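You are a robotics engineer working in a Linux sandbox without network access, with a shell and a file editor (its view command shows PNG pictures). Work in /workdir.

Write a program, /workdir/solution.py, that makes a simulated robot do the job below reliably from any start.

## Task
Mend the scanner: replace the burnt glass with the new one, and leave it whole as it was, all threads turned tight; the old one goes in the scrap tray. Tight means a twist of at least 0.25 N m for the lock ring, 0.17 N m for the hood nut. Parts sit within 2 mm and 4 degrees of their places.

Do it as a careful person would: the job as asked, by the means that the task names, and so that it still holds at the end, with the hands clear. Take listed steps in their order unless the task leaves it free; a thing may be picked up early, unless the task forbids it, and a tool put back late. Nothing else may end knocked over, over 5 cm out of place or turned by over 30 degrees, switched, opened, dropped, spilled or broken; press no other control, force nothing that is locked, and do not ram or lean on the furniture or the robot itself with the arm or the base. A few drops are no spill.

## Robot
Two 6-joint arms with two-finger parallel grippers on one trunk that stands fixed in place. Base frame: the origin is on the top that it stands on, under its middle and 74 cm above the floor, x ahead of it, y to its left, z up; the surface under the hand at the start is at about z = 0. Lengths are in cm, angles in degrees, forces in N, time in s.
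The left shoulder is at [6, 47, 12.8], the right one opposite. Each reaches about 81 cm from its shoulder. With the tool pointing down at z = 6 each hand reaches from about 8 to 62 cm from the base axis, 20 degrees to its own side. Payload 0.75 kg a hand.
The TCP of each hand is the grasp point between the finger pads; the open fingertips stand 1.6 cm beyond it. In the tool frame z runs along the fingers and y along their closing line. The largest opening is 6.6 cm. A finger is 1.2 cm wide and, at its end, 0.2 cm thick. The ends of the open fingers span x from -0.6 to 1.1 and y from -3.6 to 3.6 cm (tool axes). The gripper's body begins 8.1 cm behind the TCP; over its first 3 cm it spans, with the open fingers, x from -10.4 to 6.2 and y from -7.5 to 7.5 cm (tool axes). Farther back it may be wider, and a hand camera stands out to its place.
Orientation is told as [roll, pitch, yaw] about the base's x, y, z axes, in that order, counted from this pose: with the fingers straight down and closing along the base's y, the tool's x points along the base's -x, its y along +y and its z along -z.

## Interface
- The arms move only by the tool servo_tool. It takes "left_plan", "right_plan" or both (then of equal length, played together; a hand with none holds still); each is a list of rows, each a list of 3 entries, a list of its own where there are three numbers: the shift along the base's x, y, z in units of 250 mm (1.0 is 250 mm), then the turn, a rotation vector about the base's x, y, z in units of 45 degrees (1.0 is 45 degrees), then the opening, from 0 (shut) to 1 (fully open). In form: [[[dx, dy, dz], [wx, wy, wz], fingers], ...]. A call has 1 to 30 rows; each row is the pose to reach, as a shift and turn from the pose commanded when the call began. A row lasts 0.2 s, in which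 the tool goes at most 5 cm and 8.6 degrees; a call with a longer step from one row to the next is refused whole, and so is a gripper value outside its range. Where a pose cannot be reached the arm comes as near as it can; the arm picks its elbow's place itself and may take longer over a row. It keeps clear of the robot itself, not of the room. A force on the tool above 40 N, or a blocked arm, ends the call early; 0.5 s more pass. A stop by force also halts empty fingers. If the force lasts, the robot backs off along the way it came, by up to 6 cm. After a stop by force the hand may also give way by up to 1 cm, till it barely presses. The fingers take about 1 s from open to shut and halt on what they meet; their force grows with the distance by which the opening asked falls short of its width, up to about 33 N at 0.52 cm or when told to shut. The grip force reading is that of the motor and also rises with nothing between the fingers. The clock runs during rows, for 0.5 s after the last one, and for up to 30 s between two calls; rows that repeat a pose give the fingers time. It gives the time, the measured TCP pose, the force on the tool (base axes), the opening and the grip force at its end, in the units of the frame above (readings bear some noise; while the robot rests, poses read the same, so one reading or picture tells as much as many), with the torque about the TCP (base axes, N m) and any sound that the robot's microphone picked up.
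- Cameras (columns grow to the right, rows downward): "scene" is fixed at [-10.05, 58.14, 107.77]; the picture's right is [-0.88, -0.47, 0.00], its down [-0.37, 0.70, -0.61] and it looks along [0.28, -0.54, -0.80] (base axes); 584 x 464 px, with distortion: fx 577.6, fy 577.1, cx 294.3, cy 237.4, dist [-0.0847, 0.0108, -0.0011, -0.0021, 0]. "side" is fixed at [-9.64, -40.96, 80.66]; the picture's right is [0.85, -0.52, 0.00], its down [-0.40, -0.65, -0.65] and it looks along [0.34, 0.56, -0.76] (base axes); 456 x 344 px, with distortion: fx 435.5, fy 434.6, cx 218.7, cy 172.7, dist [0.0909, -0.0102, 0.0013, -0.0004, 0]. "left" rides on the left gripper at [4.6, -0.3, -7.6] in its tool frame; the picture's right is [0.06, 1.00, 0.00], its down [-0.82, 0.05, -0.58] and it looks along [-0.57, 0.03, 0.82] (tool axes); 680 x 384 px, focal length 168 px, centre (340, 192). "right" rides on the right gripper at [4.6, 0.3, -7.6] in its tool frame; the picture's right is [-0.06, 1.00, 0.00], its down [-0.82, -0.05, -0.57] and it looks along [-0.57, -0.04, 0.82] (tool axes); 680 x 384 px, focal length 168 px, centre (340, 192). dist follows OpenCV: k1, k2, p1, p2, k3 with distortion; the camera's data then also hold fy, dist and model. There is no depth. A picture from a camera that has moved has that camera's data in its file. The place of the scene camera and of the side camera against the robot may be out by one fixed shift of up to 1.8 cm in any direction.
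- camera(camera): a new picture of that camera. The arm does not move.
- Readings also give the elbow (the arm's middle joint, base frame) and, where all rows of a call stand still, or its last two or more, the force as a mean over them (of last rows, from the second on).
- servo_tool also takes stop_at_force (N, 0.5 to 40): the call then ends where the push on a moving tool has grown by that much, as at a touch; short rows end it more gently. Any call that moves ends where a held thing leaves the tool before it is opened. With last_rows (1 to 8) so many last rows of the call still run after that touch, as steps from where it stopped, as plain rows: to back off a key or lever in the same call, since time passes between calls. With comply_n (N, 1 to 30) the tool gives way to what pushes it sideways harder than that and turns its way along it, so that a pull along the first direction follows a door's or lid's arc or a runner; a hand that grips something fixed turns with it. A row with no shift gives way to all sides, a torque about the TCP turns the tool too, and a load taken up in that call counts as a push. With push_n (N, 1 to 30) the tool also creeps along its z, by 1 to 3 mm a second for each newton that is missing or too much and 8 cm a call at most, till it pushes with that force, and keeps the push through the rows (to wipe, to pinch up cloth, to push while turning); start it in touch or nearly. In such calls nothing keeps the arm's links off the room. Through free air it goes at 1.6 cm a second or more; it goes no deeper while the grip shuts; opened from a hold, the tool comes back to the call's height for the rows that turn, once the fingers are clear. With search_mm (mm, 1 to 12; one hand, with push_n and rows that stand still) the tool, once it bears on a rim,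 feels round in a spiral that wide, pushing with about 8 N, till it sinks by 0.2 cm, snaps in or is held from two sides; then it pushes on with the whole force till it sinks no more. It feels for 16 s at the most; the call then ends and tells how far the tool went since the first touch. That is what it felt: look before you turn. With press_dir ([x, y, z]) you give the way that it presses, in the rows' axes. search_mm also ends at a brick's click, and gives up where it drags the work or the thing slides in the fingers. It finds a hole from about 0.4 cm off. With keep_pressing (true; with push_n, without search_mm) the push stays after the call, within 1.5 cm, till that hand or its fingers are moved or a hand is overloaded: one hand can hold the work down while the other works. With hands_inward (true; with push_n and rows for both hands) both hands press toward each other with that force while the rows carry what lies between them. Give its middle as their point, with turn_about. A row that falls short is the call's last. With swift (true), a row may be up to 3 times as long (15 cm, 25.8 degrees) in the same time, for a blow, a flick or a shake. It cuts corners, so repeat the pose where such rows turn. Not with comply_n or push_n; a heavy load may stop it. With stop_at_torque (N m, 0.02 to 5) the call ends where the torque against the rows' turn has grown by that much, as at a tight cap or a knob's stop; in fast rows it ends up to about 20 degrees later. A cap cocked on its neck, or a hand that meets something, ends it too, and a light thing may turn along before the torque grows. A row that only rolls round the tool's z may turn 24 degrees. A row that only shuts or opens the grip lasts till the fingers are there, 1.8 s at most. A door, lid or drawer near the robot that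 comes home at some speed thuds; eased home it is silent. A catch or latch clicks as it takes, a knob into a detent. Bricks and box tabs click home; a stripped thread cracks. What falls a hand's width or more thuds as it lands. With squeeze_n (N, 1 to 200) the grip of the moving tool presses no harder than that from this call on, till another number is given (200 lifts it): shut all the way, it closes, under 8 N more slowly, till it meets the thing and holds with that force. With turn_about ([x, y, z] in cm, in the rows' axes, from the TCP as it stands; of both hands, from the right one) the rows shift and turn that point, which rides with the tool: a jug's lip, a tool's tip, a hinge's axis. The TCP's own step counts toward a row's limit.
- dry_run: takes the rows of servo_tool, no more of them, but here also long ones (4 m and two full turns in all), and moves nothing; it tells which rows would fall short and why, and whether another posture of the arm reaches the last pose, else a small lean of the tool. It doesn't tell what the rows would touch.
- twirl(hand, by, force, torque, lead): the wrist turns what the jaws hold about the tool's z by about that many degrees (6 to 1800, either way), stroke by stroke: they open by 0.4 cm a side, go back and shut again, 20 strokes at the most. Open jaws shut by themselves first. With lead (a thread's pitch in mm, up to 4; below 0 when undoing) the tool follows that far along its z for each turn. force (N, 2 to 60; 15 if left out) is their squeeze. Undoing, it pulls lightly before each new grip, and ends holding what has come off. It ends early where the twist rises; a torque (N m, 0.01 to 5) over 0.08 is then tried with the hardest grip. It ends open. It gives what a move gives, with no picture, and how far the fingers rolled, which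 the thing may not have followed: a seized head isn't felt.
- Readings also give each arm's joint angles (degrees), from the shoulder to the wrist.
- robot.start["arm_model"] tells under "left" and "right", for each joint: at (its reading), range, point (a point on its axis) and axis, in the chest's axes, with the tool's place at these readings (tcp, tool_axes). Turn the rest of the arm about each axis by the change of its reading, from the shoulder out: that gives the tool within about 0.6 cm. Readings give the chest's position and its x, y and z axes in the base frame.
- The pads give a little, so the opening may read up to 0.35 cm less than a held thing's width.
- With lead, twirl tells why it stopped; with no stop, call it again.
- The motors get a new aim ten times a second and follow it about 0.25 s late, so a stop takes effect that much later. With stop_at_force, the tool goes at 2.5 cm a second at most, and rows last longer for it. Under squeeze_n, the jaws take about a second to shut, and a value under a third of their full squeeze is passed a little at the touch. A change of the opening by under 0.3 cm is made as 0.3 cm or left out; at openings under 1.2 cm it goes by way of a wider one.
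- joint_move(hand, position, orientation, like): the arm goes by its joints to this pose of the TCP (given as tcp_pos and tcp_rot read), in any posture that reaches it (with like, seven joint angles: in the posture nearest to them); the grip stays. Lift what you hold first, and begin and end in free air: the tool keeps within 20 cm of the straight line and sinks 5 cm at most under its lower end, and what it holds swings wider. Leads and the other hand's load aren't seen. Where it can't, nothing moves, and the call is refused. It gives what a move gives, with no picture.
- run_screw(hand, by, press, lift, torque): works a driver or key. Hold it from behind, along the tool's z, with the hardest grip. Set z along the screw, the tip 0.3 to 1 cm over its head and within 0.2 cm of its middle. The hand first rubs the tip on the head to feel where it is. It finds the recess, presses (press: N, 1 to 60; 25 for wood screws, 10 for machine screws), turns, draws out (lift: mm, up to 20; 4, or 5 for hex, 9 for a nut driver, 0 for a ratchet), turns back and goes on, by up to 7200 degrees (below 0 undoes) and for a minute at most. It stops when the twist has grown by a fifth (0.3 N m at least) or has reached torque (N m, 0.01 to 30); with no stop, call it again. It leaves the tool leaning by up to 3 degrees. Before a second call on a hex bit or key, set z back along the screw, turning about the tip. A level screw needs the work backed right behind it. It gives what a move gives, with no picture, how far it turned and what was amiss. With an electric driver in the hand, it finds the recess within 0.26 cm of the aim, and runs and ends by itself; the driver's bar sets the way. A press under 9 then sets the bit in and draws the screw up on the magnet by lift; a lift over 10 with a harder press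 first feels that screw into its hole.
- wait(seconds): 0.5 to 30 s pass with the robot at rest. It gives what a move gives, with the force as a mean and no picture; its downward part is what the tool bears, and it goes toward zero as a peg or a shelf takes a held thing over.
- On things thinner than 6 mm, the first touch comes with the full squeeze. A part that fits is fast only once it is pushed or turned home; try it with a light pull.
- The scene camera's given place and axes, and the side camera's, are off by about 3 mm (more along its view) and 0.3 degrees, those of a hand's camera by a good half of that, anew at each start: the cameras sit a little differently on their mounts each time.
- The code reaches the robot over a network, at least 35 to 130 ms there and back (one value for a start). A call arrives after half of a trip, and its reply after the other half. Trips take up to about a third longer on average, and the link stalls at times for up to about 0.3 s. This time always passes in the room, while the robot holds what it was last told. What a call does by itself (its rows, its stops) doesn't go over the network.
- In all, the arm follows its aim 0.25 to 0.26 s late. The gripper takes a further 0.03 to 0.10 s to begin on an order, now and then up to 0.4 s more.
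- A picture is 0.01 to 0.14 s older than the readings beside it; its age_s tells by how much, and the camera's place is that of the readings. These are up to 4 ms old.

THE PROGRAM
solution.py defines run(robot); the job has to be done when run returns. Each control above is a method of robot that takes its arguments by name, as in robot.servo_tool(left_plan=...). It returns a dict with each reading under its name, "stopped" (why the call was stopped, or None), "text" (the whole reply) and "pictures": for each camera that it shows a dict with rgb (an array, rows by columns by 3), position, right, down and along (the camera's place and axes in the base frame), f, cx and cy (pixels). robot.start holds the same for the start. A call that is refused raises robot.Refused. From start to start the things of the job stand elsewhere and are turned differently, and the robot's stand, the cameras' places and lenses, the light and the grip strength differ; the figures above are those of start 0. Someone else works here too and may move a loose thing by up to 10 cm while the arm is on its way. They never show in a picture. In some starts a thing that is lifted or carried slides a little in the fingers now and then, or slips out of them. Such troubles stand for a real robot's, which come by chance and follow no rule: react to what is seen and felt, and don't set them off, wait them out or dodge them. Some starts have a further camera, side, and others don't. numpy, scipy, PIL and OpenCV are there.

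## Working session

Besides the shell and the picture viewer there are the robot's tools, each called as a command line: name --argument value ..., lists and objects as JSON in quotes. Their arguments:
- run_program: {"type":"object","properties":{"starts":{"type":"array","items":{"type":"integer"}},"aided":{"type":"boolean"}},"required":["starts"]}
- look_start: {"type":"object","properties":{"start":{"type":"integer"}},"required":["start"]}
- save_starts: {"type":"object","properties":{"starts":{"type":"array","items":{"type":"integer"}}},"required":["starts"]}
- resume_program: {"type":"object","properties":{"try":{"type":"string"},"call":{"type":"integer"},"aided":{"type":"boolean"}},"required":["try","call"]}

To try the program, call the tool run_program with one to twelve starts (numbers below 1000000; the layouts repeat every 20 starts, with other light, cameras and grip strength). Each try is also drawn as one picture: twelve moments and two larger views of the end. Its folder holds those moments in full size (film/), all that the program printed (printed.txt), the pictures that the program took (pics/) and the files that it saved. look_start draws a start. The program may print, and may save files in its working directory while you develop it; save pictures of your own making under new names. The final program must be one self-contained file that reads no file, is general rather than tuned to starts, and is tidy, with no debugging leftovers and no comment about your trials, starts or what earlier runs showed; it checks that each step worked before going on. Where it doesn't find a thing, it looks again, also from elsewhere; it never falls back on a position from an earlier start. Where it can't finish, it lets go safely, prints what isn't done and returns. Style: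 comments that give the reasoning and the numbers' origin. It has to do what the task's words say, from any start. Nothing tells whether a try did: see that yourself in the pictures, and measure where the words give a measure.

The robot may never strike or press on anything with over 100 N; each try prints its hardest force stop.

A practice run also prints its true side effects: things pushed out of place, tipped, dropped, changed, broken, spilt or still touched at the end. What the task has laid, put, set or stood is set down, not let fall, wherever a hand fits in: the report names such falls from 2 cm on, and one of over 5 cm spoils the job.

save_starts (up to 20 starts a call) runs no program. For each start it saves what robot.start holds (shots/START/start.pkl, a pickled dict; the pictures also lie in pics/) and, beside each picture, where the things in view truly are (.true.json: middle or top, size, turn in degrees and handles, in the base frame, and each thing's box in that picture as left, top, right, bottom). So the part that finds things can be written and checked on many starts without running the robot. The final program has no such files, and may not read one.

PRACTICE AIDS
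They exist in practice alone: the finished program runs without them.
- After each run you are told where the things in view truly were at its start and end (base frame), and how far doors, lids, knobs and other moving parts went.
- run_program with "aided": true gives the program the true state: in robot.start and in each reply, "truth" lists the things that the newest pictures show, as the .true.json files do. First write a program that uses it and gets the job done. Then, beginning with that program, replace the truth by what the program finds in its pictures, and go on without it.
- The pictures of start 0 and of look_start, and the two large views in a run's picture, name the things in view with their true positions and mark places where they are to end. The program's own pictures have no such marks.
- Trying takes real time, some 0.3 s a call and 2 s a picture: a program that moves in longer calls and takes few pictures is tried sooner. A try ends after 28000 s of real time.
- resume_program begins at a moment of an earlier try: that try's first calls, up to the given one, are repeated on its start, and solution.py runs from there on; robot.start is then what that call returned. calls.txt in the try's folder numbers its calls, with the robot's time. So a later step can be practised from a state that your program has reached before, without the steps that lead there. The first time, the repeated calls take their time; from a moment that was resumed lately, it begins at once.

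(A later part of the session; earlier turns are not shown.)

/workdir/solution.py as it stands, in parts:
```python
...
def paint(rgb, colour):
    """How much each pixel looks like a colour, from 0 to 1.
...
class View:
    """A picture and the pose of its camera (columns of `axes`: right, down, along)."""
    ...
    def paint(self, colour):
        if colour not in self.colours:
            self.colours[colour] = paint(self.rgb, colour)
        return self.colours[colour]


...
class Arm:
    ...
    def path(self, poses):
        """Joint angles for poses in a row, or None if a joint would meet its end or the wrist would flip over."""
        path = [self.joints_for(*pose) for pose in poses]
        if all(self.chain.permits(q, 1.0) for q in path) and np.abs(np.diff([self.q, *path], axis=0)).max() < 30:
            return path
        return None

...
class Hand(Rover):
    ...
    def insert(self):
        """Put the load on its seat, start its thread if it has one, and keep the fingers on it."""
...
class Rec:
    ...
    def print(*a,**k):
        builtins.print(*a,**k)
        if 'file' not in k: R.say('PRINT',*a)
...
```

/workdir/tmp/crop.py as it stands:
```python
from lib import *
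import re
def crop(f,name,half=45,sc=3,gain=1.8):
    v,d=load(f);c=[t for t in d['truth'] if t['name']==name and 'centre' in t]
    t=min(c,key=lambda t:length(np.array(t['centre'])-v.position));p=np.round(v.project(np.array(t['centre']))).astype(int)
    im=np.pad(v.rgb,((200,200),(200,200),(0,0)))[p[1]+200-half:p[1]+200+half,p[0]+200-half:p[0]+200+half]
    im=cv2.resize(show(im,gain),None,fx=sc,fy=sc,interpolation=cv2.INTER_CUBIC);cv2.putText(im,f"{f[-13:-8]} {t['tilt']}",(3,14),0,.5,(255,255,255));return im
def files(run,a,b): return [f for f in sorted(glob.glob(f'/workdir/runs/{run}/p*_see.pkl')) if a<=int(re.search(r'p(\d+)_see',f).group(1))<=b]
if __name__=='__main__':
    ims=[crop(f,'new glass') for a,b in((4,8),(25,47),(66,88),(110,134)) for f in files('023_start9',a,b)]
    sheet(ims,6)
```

```bash
cd /workdir && sed -n 96,218p runs/043_start131/log.txt | cut -c1-260| grep -v "TRUTH"
```

```text
140  ===== 3 take off the hood t=253.1 real=283
142  pick l hood t=253.1 real=284
145   travel l [13.83  9.61 15.59] [ -0.1   0.  -45.3] F [ 0.2 -0.4  1.7] T -0.01 w 6.05
146   see 4 l [13.86  9.6  15.58] [ -0.   -0.1 -45.3] F [ 0.2 -0.4  1.7] T -0.01 w 6.05 [13.46 10.07 -0.48] [ 0.06  0.34 -0.02 -0.2   2.9  -1.77]
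146      shift_in [-1  0] 0.83
150   grip 0.0 l [13.78  9.86 13.07] [  0.2   0.  -45.5] F [-0.5 -0.5  0.2] T -0.03 w 4.01
152   see 3 tip [ 0.3  -0.03  6.83] hold [0.52 0.22] mid [13.42 10.17 13.52] rel [-0.05  0.11 13.52] TRUE [14.5 10.2 13.5] tilt 0 yaw -90.0
152  park l t=272.3 real=303
156     !! servo_tool ['stopped in row 5 (left hand): the held thing left the tool; the commanded pose is now the measured one']
156  PRINT Setback: stopped in row 5 (left hand): the held thing left the tool; the commanded pose is now the measured one
158   recover l t=275.1 real=311
160    grip 1.5 l [13.9  10.26 19.79] [  0.1   0.8 -43.5] F [-0.6  0.1  0.4] T -0.01 w 1.49
160   recover r t=279.9 real=313
162  travel l [12.47 16.   18.07] [  0.3   0.1 -78.5] F [1.1 0.5 1. ] T 0.02 w 6.59
163  see 2 l [12.45 16.03 18.05] [  0.3   0.1 -78.5] F [1.1 0.5 1. ] T 0.02 w 6.59 [13.44 10.07 -0.49] [ 0.13  0.32 -0.   -0.25  2.9  -1.69]
163  spot hood 1.77 [12.75  9.5   6.7 ] 0 TRUE [12.3 10.1 10.7] tilt 41 yaw -90.0
164   examine l hood t=285.4 real=318
166    travel l [17.97 12.57 14.79] [   0.3   -0.  -149.9] F [-1.3  3.8 -0.6] T 0.02 w 6.59
167    see 3 l [17.97 12.59 14.77] [   0.3    0.  -149.7] F [-1.3  3.8 -0.6] T 0.02 w 6.59 [13.45 10.11 -0.44] [ 0.15  0.33  0.02 -0.29  2.92 -1.54]
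168    travel l [12.72 15.47 15.27] [ -0.   -0.2 -89.9] F [ 1.1 -2.7  0.8] T -0.06 w 6.59
169    see 2 l [12.72 15.44 15.29] [  0.   -0.2 -89.9] F [ 1.1 -2.7  0.8] T -0.06 w 6.59 [13.45 10.1  -0.47] [ 0.17  0.39 -0.08 -0.32  2.98 -1.54]
171    travel l [ 7.52 12.7  14.79] [  0.2   0.8 -29.9] F [ 0.2  2.8 -1.3] T -0.01 w 6.59
172    see 0 l [ 7.52 12.7  14.79] [  0.2   0.8 -29.9] F [ 0.2  2.8 -1.3] T -0.01 w 6.59 [13.45 10.1  -0.47] [ 0.17  0.39 -0.08 -0.32  2.98 -1.54]
172       identify 0.45 5.7
172  examined [12.44 12.31 14.45] [0.09 1.   0.02] 89.1 -75.5 TRUE [12.3 10.1 10.7] tilt 41 yaw -90.0
172  pick l hood t=298.2 real=336
174   travel l [12.88 15.55 25.74] [  0.4 -51.4 -94.9] F [-1.5  1.8 -2. ] T 0.01 w 5.98
175   see 1 l [12.88 15.55 25.74] [  0.4 -51.4 -94.9] F [-1.5  1.8 -2. ] T 0.01 w 5.98 [13.45 10.1  -0.47] [ 0.17  0.39 -0.08 -0.32  2.98 -1.54]
175       weak fit 0.42
175   behold [12.56 16.58 13.97] 87.3 -53.9 rel [-0.95  6.47 13.97] TRUE [12.3 10.1 10.7] tilt 41 yaw -90.0
175  PRINT Setback: the hood stands elsewhere than expected
177   recover l t=310.6 real=351
177   recover r t=310.6 real=351
179  pick l hood t=310.6 real=351
183   travel l [13.01 23.18 25.67] [-0.4 39.7 84.4] F [ 1.4 -0.7  1.3] T -0.03 w 5.98
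184   see 0 l [13.01 23.18 25.67] [-0.4 39.7 84.4] F [ 1.4 -0.7  1.3] T -0.03 w 5.98 [13.45 10.1  -0.47] [ 0.17  0.39 -0.08 -0.32  2.98 -1.54]
184       weak fit 0.41
184   behold [13.24 14.59 13.95] 86.9 -46.5 rel [-0.25  4.49 13.95] TRUE [12.3 10.1 10.7] tilt 41 yaw -90.0
184  PRINT Setback: the hood stands elsewhere than expected
186   recover l t=328.2 real=366
186   recover r t=328.2 real=366
186  pick l hood t=328.2 real=366
187   travel l [13.68 21.19 24.33] [ 0.5 37.2 86.2] F [ 0.5  2.4 -2.6] T -0.02 w 5.98
188   see 0 l [13.68 21.19 24.33] [ 0.5 37.2 86.2] F [ 0.5  2.4 -2.6] T -0.02 w 5.98 [13.45 10.1  -0.47] [ 0.17  0.39 -0.08 -0.32  2.98 -1.54]
188       weak fit 0.38
188  PRINT Setback: the hood is not where it was
190   recover l t=331.5 real=372
190   recover r t=331.5 real=372
192  travel l [33.89 41.97 31.08] [  0.4   0.1 -10.3] F [ 2.4 -1.6  1.2] T 0.04 w 5.98
193  spot hood 1.51 [13.5  10.75  6.7 ] 0 TRUE [12.3 10.1 10.7] tilt 41 yaw -90.0
194   examine l hood t=341.2 real=380
197    travel l [18.69 13.98 14.88] [  -0.2    0.1 -149.5] F [0.2 0.2 0.6] T 0.03 w 6.59
198    see 0 l [18.69 13.98 14.88] [  -0.2    0.1 -149.5] F [0.2 0.2 0.6] T 0.03 w 6.59 [13.45 10.1  -0.47] [ 0.17  0.39 -0.08 -0.32  2.98 -1.54]
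199    travel l [13.32 16.76 15.21] [ -0.1  -0.3 -90. ] F [ 2.  -3.2  0.7] T -0.03 w 6.59
200    see 3 l [13.35 16.81 15.16] [ -0.   -0.2 -90. ] F [ 2.  -3.2  0.7] T -0.03 w 6.59 [13.43 10.15 -0.44] [ 0.15  0.36  0.04 -0.4   2.94 -1.51]
202    travel l [ 8.24 13.88 14.83] [  0.4   0.7 -30.1] F [ 0.1  2.6 -0.5] T -0.03 w 6.59
203    see 0 l [ 8.24 13.88 14.83] [  0.4   0.7 -30.1] F [ 0.1  2.6 -0.5] T -0.03 w 6.59 [13.43 10.15 -0.44] [ 0.15  0.36  0.04 -0.4   2.94 -1.51]
203       identify 0.31 3.5
203  examined [13.16 10.09 11.44] [-0.05 -0.26  0.96] 15.6 2.6 TRUE [12.3 10.1 10.7] tilt 41 yaw -90.0
205  pick l hood t=358.0 real=398
207   travel l [13.08  8.59 17.97] [   0.3   15.7 -101.7] F [0.9 0.2 1.6] T -0.02 w 5.98
208   see 4 l [13.02  8.57 17.97] [   0.2   15.8 -101.8] F [0.9 0.2 1.6] T -0.02 w 5.98 [13.39 10.09 -0.46] [ 0.21  0.47 -0.09 -0.33  3.08 -1.48]
208       weak fit 0.51
208   behold [13.01  9.44  8.24] 14.7 0.3 rel [-0.37 -0.66  8.24] TRUE [12.3 10.1 10.7] tilt 41 yaw -90.0
210   see 3 l [12.51  7.49 17.21] [  -0.    15.4 -103.8] F [-0.5  4.7 -2.1] T 0.05 w 5.98 [13.39 10.09 -0.45] [ 0.25  0.44 -0.08 -0.32  3.11 -1.44]
210       weak fit 0.51
210   behold [13.04  9.33  8.17] 13.8 0.7 rel [-0.35 -0.76  8.17] TRUE [12.3 10.1 10.7] tilt 41 yaw -90.0
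217   grip 0.0 l [11.2   7.79 14.87] [  -1.6   16.5 -105.4] F [-5.6  5.2  4.5] T -0.34 w 1.15
217  PRINT Setback: the fingers do not hold the hood
219   recover l t=378.5 real=420
220    grip 2.65 l [11.24  7.76 14.98] [  -1.4   16.2 -105.5] F [ 0.5 -1.   0.3] T -0.02 w 2.68
221   recover r t=383.0 real=422
223  pick l hood t=383.0 real=423
225   travel l [12.63  7.4  17.94] [   0.    14.2 -104.7] F [ 0.4 -0.2 -1.7] T 0.05 w 5.98
226   see 4 l [12.65  7.38 17.95] [   0.1   14.1 -104.7] F [ 0.4 -0.2 -1.7] T 0.05 w 5.98 [13.41 10.07 -0.45] [ 0.25  0.44 -0.08 -0.36  3.06 -1.43]
226       weak fit 0.54
226   behold [13.17  9.49  7.97] 12.4 4.4 rel [-0.23 -0.59  7.97] TRUE [12.7  9.7 11.1] tilt 32 yaw -85.0
228   see 3 l [12.75  7.59 17.32] [  -0.    13.6 -100.6] F [ 0.3 -3.8  1.3] T -0.01 w 5.98 [13.42 10.07 -0.45] [ 0.25  0.46 -0.1  -0.4   3.03 -1.41]
228       weak fit 0.54
228   behold [13.21  9.55  7.82] 11.1 4.7 rel [-0.2  -0.52  7.82] TRUE [12.7  9.7 11.1] tilt 32 yaw -85.0
231   grip 0.0 l [13.68  7.97 14.99] [   1.5   12.9 -100. ] F [3.7 0.3 5.8] T -0.1 w 0.5
231  PRINT Setback: the fingers do not hold the hood
233   recover l t=391.2 real=436
234    grip 2.0 l [13.82  7.97 15.07] [  1.4  12.6 -99.7] F [ 0.6 -0.7 -0.6] T 0.0 w 2.05
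235   recover r t=396.0 real=439
237  pick l hood t=396.0 real=439
239   travel l [13.15  8.16 17.91] [ -0.5   0.1 -40.1] F [ 1.6 -3.6 -0.4] T -0.01 w 5.96
240   see 3 l [13.11  8.15 17.91] [ -0.5   0.1 -40.1] F [ 1.6 -3.6 -0.4] T -0.01 w 5.96 [13.41 10.06 -0.45] [ 0.3   0.45 -0.1  -0.39  3.02 -1.42]
240       weak fit 0.47
240   behold [13.12 10.82  7.79] 9.6 12.9 rel [-0.29  0.75  7.79] TRUE [14.3 10.1  9.4] tilt 0 yaw -73.0
242   see 4 l [12.95  9.74 17.08] [  0.1   0.  -32.3] F [ 1.  -4.   0.3] T 0.0 w 5.96 [13.41 10.05 -0.45] [ 0.28  0.45 -0.15 -0.46  2.99 -1.36]
242       weak fit 0.52
242   behold [13.1  10.64  7.61] 8.1 14.3 rel [-0.31  0.59  7.61] TRUE [14.3 10.1  9.4] tilt 0 yaw -73.0
245   grip 0.0 l [12.81  9.9  14.34] [  0.1   0.4 -31. ] F [ 0.   1.4 -0.1] T 0.03 w 0.0
245  PRINT Setback: the fingers do not hold the hood
247   recover l t=407.2 real=452
248    grip 1.5 l [12.77  9.97 14.39] [  0.3   0.6 -31. ] F [-0.7  1.7 -0.9] T -0.03 w 1.49
249   recover r t=412.2 real=455
251  pick l hood t=412.2 real=455
253   travel l [12.87  9.91 17.39] [  0.    0.2 -30.5] F [ 0.6  1.2 -1.6] T -0.05 w 5.96
254   see 4 l [12.84  9.88 17.4 ] [ -0.    0.2 -30.5] F [ 0.6  1.2 -1.6] T -0.05 w 5.96 [13.42 10.05 -0.46] [ 0.32  0.46 -0.18 -0.42  2.97 -1.38]
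254   behold [13.29  9.92  7.02] 4.4 17.6 rel [-0.14 -0.12  7.02] TRUE [14.3 10.1  9.4] tilt 0 yaw -73.0
255   settle off [-0.07 -0.14  0.03]
256   see 4 l [13.08  9.58 16.17] [ -0.2  -0.1 -27.5] F [0.  0.2 1. ] T -0.02 w 5.96 [13.43 10.04 -0.46] [ 0.33  0.45 -0.18 -0.46  3.   -1.41]
256   behold [13.29 10.01  6.44] 1.2 16.6 rel [-0.15 -0.03  6.44] TRUE [14.3 10.1  9.4] tilt 0 yaw -73.0
260   grip 0.0 l [13.53  9.9  13.36] [ -0.4  -0.1 -28. ] F [0.4 0.4 0. ] T 0.02 w 4.01
262   see 4 tip [0.33 0.03 7.09] hold [ 0.51 -0.3 ] mid [13.25 10.13 13.36] rel [-0.19  0.09 13.36] TRUE [14.3 10.1 13.3] tilt 0 yaw -73.0
262  park l t=423.5 real=469
267   travel l [23.94 35.38  9.58] [ -0.4   1.3 105. ] F [-0.7 -0.7 -0.2] T 0.03 w 4.01
268   see 0 tip [0.32 0.05 7.11] hold [ 0.71 -0.36] mid [24.04 34.94  5.68] rel [10.4  24.99  5.68] TRUE [25.1 34.9  5.7] tilt 2 yaw 60.0
268   set_down l [24. 35.  0.] 105.0 t=434.1 real=484
274    lower True [24.1  34.94 -0.01] rel [10.46 24.98 -0.01] [-1.1  1.  10. ]
275    grip 6.0 l [24.03 35.38  7.11] [ -0.2   0.8 104.4] F [ 0.6 -0.3 -0.9] T 0.01 w 6.01
277    see 0 l [23.95 35.49  9.31] [ -0.5   1.  104.5] F [-0.3  0.1 -1.9] T -0.06 w 6.01 [13.44 10.04 -0.46] [ 0.36  0.44 -0.16 -0.43  2.99 -1.43]
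277    behold [24.06 35.07 -0.11] 0.5 148.9 rel [10.42 25.11 -0.11] TRUE [25.2 35.   3.2] tilt 0 yaw 60.0
277  ===== 4 take off the lock ring t=444.2 real=494
```

```bash
cd /workdir && sed -n 424,530p runs/043_start131/log.txt | cut -c1-300
```

```text
598  ===== 10 put on the hood t=893.5 real=993
601  pick l hood t=893.5 real=995
603   travel l [24.19 35.44 11.67] [ -0.5   0.4 104.3] F [0.1 0.6 1.5] T -0.01 w 5.98
604   see 0 l [24.19 35.44 11.67] [ -0.5   0.4 104.3] F [0.1 0.6 1.5] T -0.01 w 5.98 [13.93 10.1   0.26] [-0.47  0.48 -0.2  -0.56  2.88 -1.47]
604   behold [24.32 35.34 -0.1 ] 0.5 149.7 rel [10.5  25.19 -0.1 ] TRUE [25.2 35.   3.2] tilt 0 yaw 60.0
606   see 0 l [24.29 35.53  8.77] [  0.2   0.1 104.6] F [-0.5 -0.2  1.3] T 0.05 w 5.98 [13.93 10.1   0.26] [-0.47  0.48 -0.2  -0.56  2.88 -1.47]
606   behold [24.29 35.32 -0.13] 0.6 149.7 rel [10.47 25.17 -0.13] TRUE [25.2 35.   3.2] tilt 0 yaw 60.0
613   grip 0.0 l [24.2  35.55  6.68] [  0.2  -0.3 104.4] F [0.1 0.2 0.2] T 0.04 w 4.01
615   see 0 tip [0.25 0.03 6.74] hold [ 0.44 -0.2 ] mid [24.19 35.31  5.43] rel [10.37 25.16  5.43] TRUE [25.  35.   5.5] tilt 0 yaw 59.0
615  insert l t=911.8 real=1028
619   travel l [14.15  9.7  17.23] [  0.3   1.1 -44.7] F [ 0.  -0.4 -0.7] T 0.02 w 4.01
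620   see 3 tip [ 0.27 -0.    6.7 ] hold [ 0.41 -0.04] mid [13.85  9.97 13.74] rel [-0.08 -0.13 13.74] TRUE [14.4  9.9 13.7] tilt 1 yaw -90.0
620   settle off [-0.1  -0.08 -0.26]
622   lower False [13.91 10.12 10.15] rel [-0.02  0.02 10.15] [ 0.  -0.3  0.1]
623   see 3 tip [ 0.27 -0.    6.69] hold [ 0.44 -0.02] mid [13.9  10.05 13.35] rel [-0.02 -0.05 13.35] TRUE [14.5 10.  13.3] tilt 2 yaw -90.0
633   lower False [13.92 10.07  7.84] rel [-0.   -0.03  7.84] [-0.2 -0.9  1.1]
634   see 4 tip [0.27 0.   6.69] hold [ 0.46 -0.03] mid [13.97 10.04 11.07] rel [ 0.04 -0.05 11.07] TRUE [14.6 10.  11. ] tilt 1 yaw -90.0
642   lower True [13.94 10.02  6.23] rel [ 0.01 -0.08  6.23] [-1.5 -0.1 10.7]
643   see 3 tip [ 0.17 -0.02  6.69] hold [1.44 0.14] mid [13.99  9.97  9.44] rel [ 0.06 -0.13  9.44] TRUE [14.6  9.9  9.4] tilt 0 yaw -90.0
644  grip 6.0 l [14.26  9.73 12.93] [  0.2   0.7 -45.1] F [ 0.3 -0.7 -1.2] T 0.01 w 6.01
646  see 4 l [14.18  9.87 15.37] [  0.2   1.1 -45.1] F [-0.4  0.7 -1.6] T -0.02 w 6.01 [13.92 10.1   0.26] [-0.46  0.48 -0.25 -0.36  2.97 -1.52]
646  behold [13.99  9.96  6.27] 0.4 0.1 rel [ 0.07 -0.15  6.27] TRUE [14.6  9.9  9.4] tilt 0 yaw -90.0
646  PRINT Setback: the hood does not sit right
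648  TRUTH [('new glass', [14.6, 10.0, 8.0], 0), ('seal ring', [14.6, 10.0, 8.8], 0), ('air hood', [14.6, 9.9, 9.4], 0), ('lock ring', [14.5, 10.0, 8.3], 0), ('hood nut', [3.9, 23.0, 1.4], 0), ('hood nut', [25.2, 23.0, 1.4], 0), ('burnt glass', [29.9, -21.3, 1.2], 0), ('leaflet', [38.7, 15.7, 13.3],
648   recover l t=948.5 real=1099
649   recover r t=951.6 real=1100
651   examine l hood t=951.6 real=1101
655    travel l [19.18 12.69 14.82] [   0.7    0.3 -150.4] F [ 0.2 -0.8  1.6] T 0.06 w 6.61
656    see 0 l [19.18 12.69 14.82] [   0.7    0.3 -150.4] F [ 0.2 -0.8  1.6] T 0.06 w 6.61 [13.92 10.1   0.26] [-0.46  0.48 -0.25 -0.36  2.97 -1.52]
657    travel l [14.07 16.05 14.72] [ -0.2  -0.2 -89.6] F [ 0.4 -3.5 -0.1] T -0.07 w 6.61
658    see 2 l [14.05 16.09 14.69] [ -0.1  -0.1 -89.5] F [ 0.4 -3.5 -0.1] T -0.07 w 6.61 [13.87 10.12  0.28] [-0.4   0.45 -0.14 -0.45  2.95 -1.36]
660    travel l [ 8.87 13.16 14.45] [  0.3   0.5 -30.1] F [-0.6  2.5 -0.3] T -0.01 w 6.61
661    see 0 l [ 8.87 13.16 14.45] [  0.3   0.5 -30.1] F [-0.6  2.5 -0.3] T -0.01 w 6.61 [13.87 10.12  0.28] [-0.4   0.45 -0.14 -0.45  2.95 -1.36]
661       identify 0.38 3.0
661  examined [13.98  9.31  6.97] [-0.09 -0.32  0.94] 19.5 0.4 TRUE [14.6  9.9  9.4] tilt 0 yaw -90.0
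663  pick l hood t=968.4 real=1123
665   travel l [13.53  8.01 13.77] [   0.4   -0.1 -105.6] F [-0.1 -0.1  1. ] T 0.02 w 5.99
666   see 2 l [13.54  8.   13.74] [   0.4   -0.  -105.6] F [-0.1 -0.1  1. ] T 0.02 w 5.99 [13.88 10.12  0.29] [-0.41  0.51 -0.15 -0.44  2.92 -1.32]
666       weak fit 0.49
666   behold [13.85 11.18  3.61] 15.1 -0.4 rel [-0.03  1.06  3.61] TRUE [14.6  9.9  9.4] tilt 0 yaw -90.0
668   see 2 l [13.13  9.41 12.93] [  -0.     0.2 -106.2] F [ 0.3 -3.9  0. ] T 0.02 w 5.99 [13.89 10.11  0.29] [-0.44  0.53 -0.15 -0.45  2.83 -1.33]
668   behold [13.86 10.94  3.5 ] 13.1 -0.5 rel [-0.03  0.83  3.5 ] TRUE [14.6  9.9  9.4] tilt 0 yaw -90.0
671     !! servo_tool ['stops so far: 1, the hardest at 44 N', 'stopped in row 2 (left hand): the force on the tool passed its limit at 44 N (the readings are from after the stop); the commanded pose is now the measured one']
671  PRINT Setback: stopped in row 2 (left hand): the force on the tool passed its limit at 44 N (the readings are from after the stop); the commanded pose is now the measured one
673  TRUTH [('new glass', [14.6, 10.0, 8.0], 0), ('seal ring', [14.6, 10.0, 8.8], 0), ('air hood', [14.6, 9.9, 9.4], 0), ('lock ring', [14.5, 10.0, 8.3], 0), ('hood nut', [3.9, 23.0, 1.4], 0), ('hood nut', [25.2, 23.0, 1.4], 0), ('burnt glass', [29.9, -21.3, 1.2], 0), ('leaflet', [38.7, 15.7, 13.3],
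673   recover l t=983.3 real=1144
674     !! servo_tool ['stops so far: 1, the hardest at 44 N']
674   recover r t=987.2 real=1145
677  pick l hood t=987.2 real=1146
679     !! servo_tool ['stops so far: 1, the hardest at 44 N']
679   travel l [13.26  9.25 13.27] [  -0.1   -0.3 -107.1] F [ 0.  -0.6  0.7] T 0.05 w 5.98
680   see 2 l [13.29  9.24 13.21] [  -0.    -0.3 -107.1] F [ 0.  -0.6  0.7] T 0.05 w 5.98 [13.91 10.11  0.3 ] [-0.47  0.59 -0.11 -0.46  2.72 -1.38]
680   behold [13.89 10.87  3.44] 11.7 -0.4 rel [-0.02  0.76  3.44] TRUE [14.6  9.9  9.4] tilt 0 yaw -90.0
681    !! servo_tool ['stops so far: 1, the hardest at 44 N']
682     !! servo_tool ['stops so far: 1, the hardest at 44 N']
683     !! servo_tool ['stops so far: 1, the hardest at 44 N']
684   see 3 l [13.54  9.46 12.39] [   0.5    0.3 -106.6] F [0.4 1.2 0.1] T 0.03 w 5.98 [13.91 10.11  0.3 ] [-0.47  0.61 -0.11 -0.43  2.61 -1.38]
684   behold [13.86 10.81  3.46] 11.2 -0.7 rel [-0.05  0.7   3.46] TRUE [14.6  9.9  9.4] tilt 0 yaw -90.0
685    !! servo_tool ['stops so far: 1, the hardest at 44 N']
685   SAG left [ 0.01  1.6   2.16  0.19 -3.12  0.22] q [ 78.75   6.97 102.35   0.69  66.34 -27.2 ]
686     !! servo_tool ['stops so far: 1, the hardest at 44 N']
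686    SAG left [ 0.02  2.71  2.52  0.28 -3.53  0.18] q [ 78.73   6.75 102.69   0.79  65.82 -27.15]
687     !! servo_tool ['stops so far: 2, the hardest at 44 N', 'stopped in row 2 (left hand): the force on the tool passed its limit at 42 N (the readings are from after the stop); the commanded pose is now the measured one']
687  PRINT Setback: stopped in row 2 (left hand): the force on the tool passed its limit at 42 N (the readings are from after the stop); the commanded pose is now the measured one
689  TRUTH [('new glass', [14.6, 10.0, 8.0], 0), ('seal ring', [14.6, 10.0, 8.8], 0), ('air hood', [14.6, 9.9, 9.4], 0), ('lock ring', [14.5, 10.0, 8.3], 0), ('hood nut', [3.9, 23.0, 1.4], 0), ('hood nut', [25.2, 23.0, 1.4], 0), ('burnt glass', [29.9, -21.3, 1.2], 0), ('leaflet', [38.7, 15.7, 13.3],
689   recover l t=996.7 real=1165
690     !! servo_tool ['stops so far: 2, the hardest at 44 N', 'stopped in row 3 (left hand): the held thing left the tool; the commanded pose is now the measured one']
690   PRINT Setback: stopped in row 3 (left hand): the held thing left the tool; the commanded pose is now the measured one
690   recover l t=999.7 real=1167
691     !! servo_tool ['stops so far: 2, the hardest at 44 N']
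691    SAG left [ 0.03  2.11  2.77  0.4  -3.38  0.21] q [ 78.57   5.65  96.19   0.81  73.78 -27.33]
691   recover r t=1001.6 real=1168
694  pick l hood t=1001.6 real=1169
696     !! servo_tool ['stops so far: 2, the hardest at 44 N']
696    SAG left [-0.59  1.51  3.61  1.87 -5.1  -1.16] q [79.4   7.5  98.29 -1.76 73.39 35.65]
696   travel l [14.05  9.72 13.32] [  3.    0.7 -45.2] F [-0.5  1.2  0.6] T 0.01 w 5.98
697   see 4 l [14.05  9.79 13.42] [  3.1   0.7 -45.2] F [-0.5  1.2  0.6] T 0.01 w 5.98 [13.94 10.11  0.31] [-0.48  0.46 -0.11 -0.46  2.78 -1.43]
697       weak fit 0.55
697   behold [14.32 10.53  3.68] 13.5 1.0 rel [0.38 0.42 3.68] TRUE [14.6  9.9  9.4] tilt 0 yaw -90.0
698    !! servo_tool ['stops so far: 2, the hardest at 44 N']
698   SAG left [-0.96  1.46  3.98  2.63 -5.53 -1.62] q [78.52  8.15 98.23 -0.65 70.67 35.44]
699     !! servo_tool ['stops so far: 2, the hardest at 44 N']
699    SAG left [-1.07  1.45  4.12  2.81 -5.49 -1.83] q [78.16  8.1  98.56  0.2  69.96 35.1 ]
699   settle off [ 0.   -0.14  0.1 ]
700   see 4 l [14.42  8.82 12.89] [  0.1  -0.4 -44. ] F [ 0.6 -2.6  0.2] T 0.01 w 5.98 [13.93 10.11  0.31] [-0.47  0.41 -0.12 -0.45  2.86 -1.43]
700       weak fit 0.55
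700   behold [14.45 11.14  3.61] 11.4 0.9 rel [0.52 1.03 3.61] TRUE [14.6  9.9  9.4] tilt 0 yaw -90.0
701    !! servo_tool ['stops so far: 2, the hardest at 44 N']
701   SAG left [-1.43  2.62  4.43  2.99 -5.69 -2.19] q [ 77.77   6.64 102.85   0.2   65.55  34.84]
702     !! servo_tool ['stops so far: 2, the hardest at 44 N']
702    SAG left [-1.7   3.7   4.65  3.05 -5.76 -2.34] q [ 77.66   6.57 102.98   0.41  65.37  34.55]
703     !! servo_tool ['stops so far: 2, the hardest at 44 N']
703    SAG left [-1.79  4.88  4.68  2.49 -5.59 -2.24] q [ 77.64   6.43 103.3    0.49  64.99  34.89]
704     !! servo_tool ['stops so far: 2, the hardest at 44 N']
704    SAG left [-1.83  6.06  4.68  1.96 -5.39 -2.17] q [ 77.66   6.44 103.33   0.49  64.95  34.9 ]
705     !! servo_tool ['stops so far: 3, the hardest at 44 N', 'stopped in row 2 (left hand): the force on the tool passed its limit at 42 N (the readings are from after the stop); the commanded pose is now the measured one']
705  PRINT Setback: stopped in row 2 (left hand): the force on the tool passed its limit at 42 N (the readings are from after the stop); the commanded pose is now the measured one
707  TRUTH [('new glass', [14.6, 10.0, 8.0], 0), ('seal ring', [14.6, 10.0, 8.8], 0), ('air hood', [14.6, 9.9, 9.4], 0), ('lock ring', [14.5, 10.0, 8.3], 0), ('hood nut', [3.9, 23.0, 1.4], 0), ('hood nut', [25.2, 23.0, 1.4], 0), ('burnt glass', [29.9, -21.3, 1.2], 0), ('leaflet', [38.7, 15.7, 13.3],
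707   recover l t=1014.9 real=1193
708     !! servo_tool ['stops so far: 3, the hardest at 44 N', 'stopped in row 4 (left hand): the held thing left the tool; the commanded pose is now the measured one']
708   PRINT Setback: stopped in row 4 (left hand): the held thing left the tool; the commanded pose is now the measured one
708   recover l t=1018.0 real=1195
709     !! servo_tool ['stops so far: 3, the hardest at 44 N']
709    SAG left [-1.81  5.23  5.41  1.94 -5.45 -2.18] q [77.67  6.04 95.69  0.38 73.41 35.02]
709   recover r t=1019.8 real=1197
712  pick l hood t=1019.8 real=1198
714     !! servo_tool ['stops so far: 3, the hardest at 44 N']
```

```bash
cd /workdir && ls tmp | tr '\n' ' ' | cut -c1-2500; echo; ls runs/043_start131 | grep -v "^p[0-9]" | tr '\n' ' '; ls runs/043_start131/pics | head -5; cat tmp/ed.py; nproc
```

```text
D.pkl T.pkl a.png all.py ba.py beh.py bias.py br.py c2.py c3.py calls.py calls2.py cast.pkl cast.py cast2.py crop.py d1.py d10.py d11.py d12.py d2.py d3.py d4.py d5.py d6.py d7.py d8.py d9.py e32.py e7.py ed.py ed1.py ed2.py ed3.py ed4.py ed5.py ed6.py edit26.py edit28.py edit30.py edit31.py f0.png f1.png f2.png f3.png f4.png f5.png f6.png final_033.py grain.py hands.png held.py idn.py idn2.py ins.py leaf1.png leaf2.png lean.py left.png lf.py lib.py m.png m2.png mock.py mock2.py noise.npy noise.py r1.py right.png scenes0.png scenes1.png src_old st.py st0.py trk.pkl tw.py v.png views.pkl w.png w.py wb.py wb2.py wb3.py 

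calls.txt ck0000_0.pkl ck0009_1.pkl ck0072_2.pkl ck0140_3.pkl ck0277_4.pkl ck0332_5.pkl ck0356_6.pkl ck0468_7.pkl ck0500_8.pkl ck0531_9.pkl ck0598_10.pkl film film.png log.pkl log.txt pics printed.txt solution.py 000_left.json
000_left.png
000_right.json
000_right.png
000_scene.json
def sub(f,old,new,cnt=1):
    f='/workdir/src/'+f;s=open(f).read();assert s.count(old)>=1,(f,old);open(f,'w').write(s.replace(old,new,cnt))
def cut(f,a,b,new):
    f='/workdir/src/'+f;s=open(f).read();i=s.index(a);j=s.index(b,i) if b else len(s);open(f,'w').write(s[:i]+new+s[j:])
2
```

```bash
cd /workdir/tmp && cat > idv.py <<'EOF'
import sys,pickle,glob,cv2,numpy as np
sys.path.insert(0,'/workdir')
import solution as S
def load(run,n):
    f=glob.glob(f'/workdir/runs/{run}/p{n:04d}_*.pkl')[0];d=pickle.load(open(f,'rb'))
    rgb=cv2.imread(f[:-3]+'png')[...,::-1]
    pic=dict(rgb=rgb,position=d['position'],right=d['axes'][:,0],down=d['axes'][:,1],along=d['axes'][:,2],f=168.0,cx=340,cy=192)
    return pic,d
if __name__=='__main__':
    rows=[]
    for run,ns in (('043_start131',(656,658,661)),('043_start131',(167,169,172)),('043_start128',(192,195,198))):
        a=[];b=[]
        for n in ns:
            pic,d=load(run,n);v=S.View(pic)
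            a.append(np.clip(v.rgb*1.3,0,255).astype(np.uint8)[:300,120:560]);b.append(np.repeat((v.paint('silver')*255).astype(np.uint8)[...,None],3,2)[:300,120:560])
        rows+= [np.hstack(a),np.hstack(b)]
    cv2.imwrite('idv.png',np.vstack(rows)[...,::-1])
EOF
python3 idv.py; python3 - <<'EOF'
import json,glob
print(json.load(open(sorted(glob.glob('/workdir/runs/043_start131/pics/*left*.json'))[3])))
EOF
```

```text
{'position': [16.97, 18.57, 24.26], 'right': [0.7534, -0.6569, 0.0297], 'down': [-0.5339, -0.5847, 0.6109], 'along': [-0.3839, -0.4761, -0.7912], 'f': 168.4, 'cx': 340.0, 'cy': 192.0, 'age_s': 0.048}
```

View /workdir/tmp/idv.png

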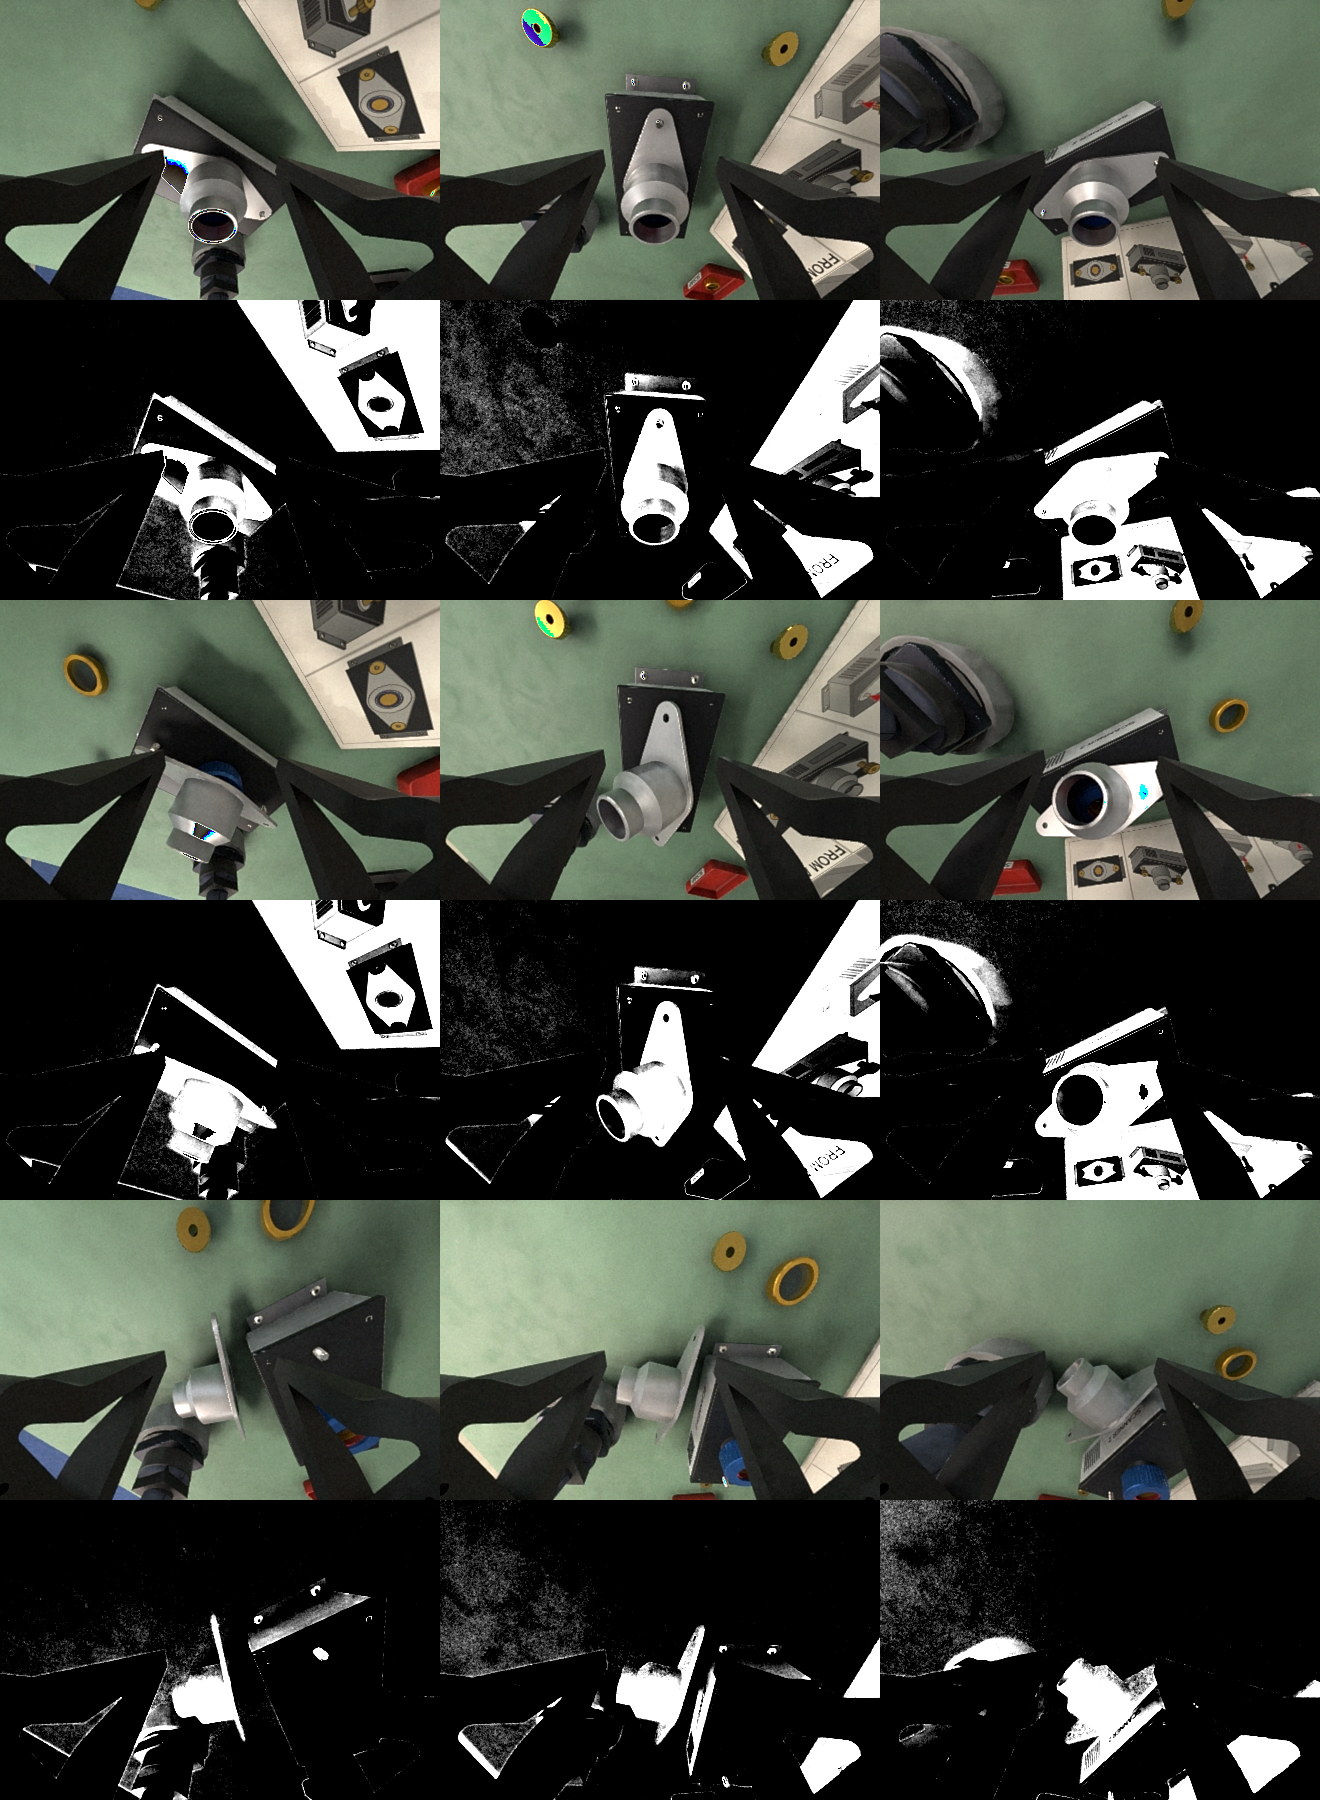

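```bash
cd /workdir/tmp && cat idn.py idn2.py lib.py | head -120; grep -c "examined" ../runs/0[34]*/log.txt | grep -v ":0" | tr '\n' ' '
```

```text
from crop import *
import solution as S
SH={'hood nut':'NUT','seal ring':'SEAL','lock ring':'RING','new glass':'GLASS'}
def cases(runs=('024_start9',)):
    out=[]
    for run in runs:
      for f in sorted(glob.glob(f'/workdir/runs/{run}/exp*.pk')):
        name,foot,axes,mid,a,b=pickle.load(open(f,'rb'));fs=files(run,a+1,b)[-3:]
        out.append((name,foot,axes,mid,[load(x)[0] for x in fs],b))
    return out
def over(v,sh,foot,axes,half=32,sc=4):
    p=np.round(v.project(foot+axes@sh.centre)).astype(int)
    im=np.pad(v.rgb,((200,200),(200,200),(0,0)))[p[1]+200-half:p[1]+200+half,p[0]+200-half:p[0]+200+half]
    im=cv2.resize(show(im,1.8),None,fx=sc,fy=sc,interpolation=cv2.INTER_CUBIC)
    for q in v.project(sh.contour(v,foot,axes)[0]@axes.T+foot): cv2.circle(im,tuple(np.round(((q-p+half+.5)*sc-.5)*16).astype(int).tolist()),16,(255,0,255),-1,cv2.LINE_AA,4)
    return im
if __name__=='__main__':
    ims=[]
    for name,foot,axes,mid,views,n in cases():
        sh=getattr(S,SH[name])
        if n in (86,215,291,341,426,467,558,512):
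          for v in views:
            F,A,s=sh.fit(v,foot,axes,[.5,.5,.5,1,1,2],14);im=over(v,sh,F,A,*((32,4) if sh is not NUT else (21,6)));cv2.putText(im,f'{n} {s:.2f} {sh.overlap(v,F,A):.2f}',(3,14),0,.5,(255,255,255));ims.append(im)
    sheet(ims,6)
from idn import *
C=cases()
def both(sh,foot,axes,views):
    r=[]
    for F,A in((foot,axes),(foot+axes[:,2]*sh.height,axes@rot([0,180,0]))):
        r.append(np.mean([sh.fit(v,F,A,[.5,.5,.5,2,2,2],14)[2] for v in views]))
    return r
for lip in(.2,.3,.5):
  for wide in (1.82,):
    sh=Shape("red", [[rim(2.06, 1.0), rim(2.06, 0.0)]], [rim(1.28, 1.0), rim(1.28, 1-lip), rim(wide, 0.0)], 1.0, 0.5)
    print('seal',lip,wide,[(n,np.round(both(sh,f,a,v),2).tolist()) for name,f,a,m,v,n in C if name=='seal ring'])
for lip in(.3,):
  for wide in (2.27,):
    sh=Shape("blue", [[rim(2.6, 2.5), rim(2.65, 0.0)]], [rim(1.42, 2.5), rim(1.42, 2.5-lip), rim(wide, 0.0)], 2.5, 1.25)
    print('ring',lip,wide,[(n,np.round(both(sh,f,a,v),2).tolist()) for name,f,a,m,v,n in C if name=='lock ring'])
print('nut',[(n,np.round(both(NUT,f,a,v),2).tolist()) for name,f,a,m,v,n in C if name=='hood nut'])
import sys;sys.path.insert(0,'/workdir')
import pickle,numpy as np,cv2,glob
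from solution import *
np.set_printoptions(suppress=True,linewidth=200,precision=2)
def load(f):
    f=f if f.startswith('/') else '/workdir/runs/'+f
    f=f[:-4] if f.endswith(('.png','.pkl')) else f
    d=pickle.load(open(f+'.pkl','rb'));rgb=cv2.imread(f+'.png')[...,::-1]
    pic=dict(rgb=rgb,f=168.4,cx=340.,cy=192.)
    v=View(pic,d['position'],d['axes']);v.hidden=finger_mask(pic,d['mount'],d['width']);d['pic']=pic
    return v,d
def ortho(v,c,z,half,res):
    g=np.arange(-half,half,res);X,Y=np.meshgrid(g,-g)
    P=np.stack([X+c[0],Y+c[1],0*X+z],-1)
    return cv2.remap(v.rgb,v.project(P).astype(np.float32),None,cv2.INTER_CUBIC)
def show(im,gain=1.6): return (255*np.clip(im[...,::-1]/255.*gain,0,1)**.8).astype(np.uint8).copy()
def sheet(ims,cols,out='/workdir/tmp/m.png'):
    h=max(i.shape[0] for i in ims); w=max(i.shape[1] for i in ims);rows=-(-len(ims)//cols)
    W=np.zeros((h*rows,w*cols,3),np.uint8)
    for k,i in enumerate(ims): W[(k//cols)*h:(k//cols)*h+i.shape[0],(k%cols)*w:(k%cols)*w+i.shape[1]]=i
    cv2.imwrite(out,W)
def cyl(c,*rs): return np.vstack([circle([c[0],c[1],z],r) for r,z in rs])
def overlay(v,c,crop=(190,20,490,300),sc=2,solids=()):
    x0,y0,x1,y1=crop;im=cv2.resize(show(v.rgb[y0:y1,x0:x1]),None,fx=sc,fy=sc,interpolation=cv2.INTER_CUBIC)
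    C=np.array([[-1,-1,1],[1,-1,1],[1,1,1],[-1,1,1]])*[PLATE_X,PLATE_Y,PLATE_Z]+[c[0],c[1],0]
    P=np.vstack([a+np.linspace(0,1,40)[:,None]*(b-a) for a,b in zip(C,np.roll(C,-1,0))]+[[[c[0],c[1]+y,z] for y in(-7,7) for z in(6.6,7.6)]])
    for p in v.project(P): cv2.circle(im,tuple(np.round(((p-[x0,y0]+.5)*sc-.5)*16).clip(-1e5,1e5).astype(int).tolist()),12,(255,0,255),-1,cv2.LINE_AA,4)
    return im
../runs/030_start76/log.txt:2 ../runs/030_start77/log.txt:1 ../runs/030_start79/log.txt:8 ../runs/031_start79/log.txt:2 ../runs/032_start80/log.txt:1 ../runs/032_start83/log.txt:1 ../runs/032_start84/log.txt:2 ../runs/039_start120/log.txt:2 ../runs/040_start120/log.txt:2 ../runs/041_start103/log.txt:2 ../runs/041_start92/log.txt:1 ../runs/041_start96/log.txt:2 ../runs/041_start97/log.txt:2 ../runs/041_start98/log.txt:3 ../runs/042_start111/log.txt:1 ../runs/042_start125/log.txt:1 ../runs/043_start108/log.txt:3 ../runs/043_start128/log.txt:7 ../runs/043_start131/log.txt:4 ../runs/043_start134/log.txt:6 ../runs/043_start135/log.txt:1 
```

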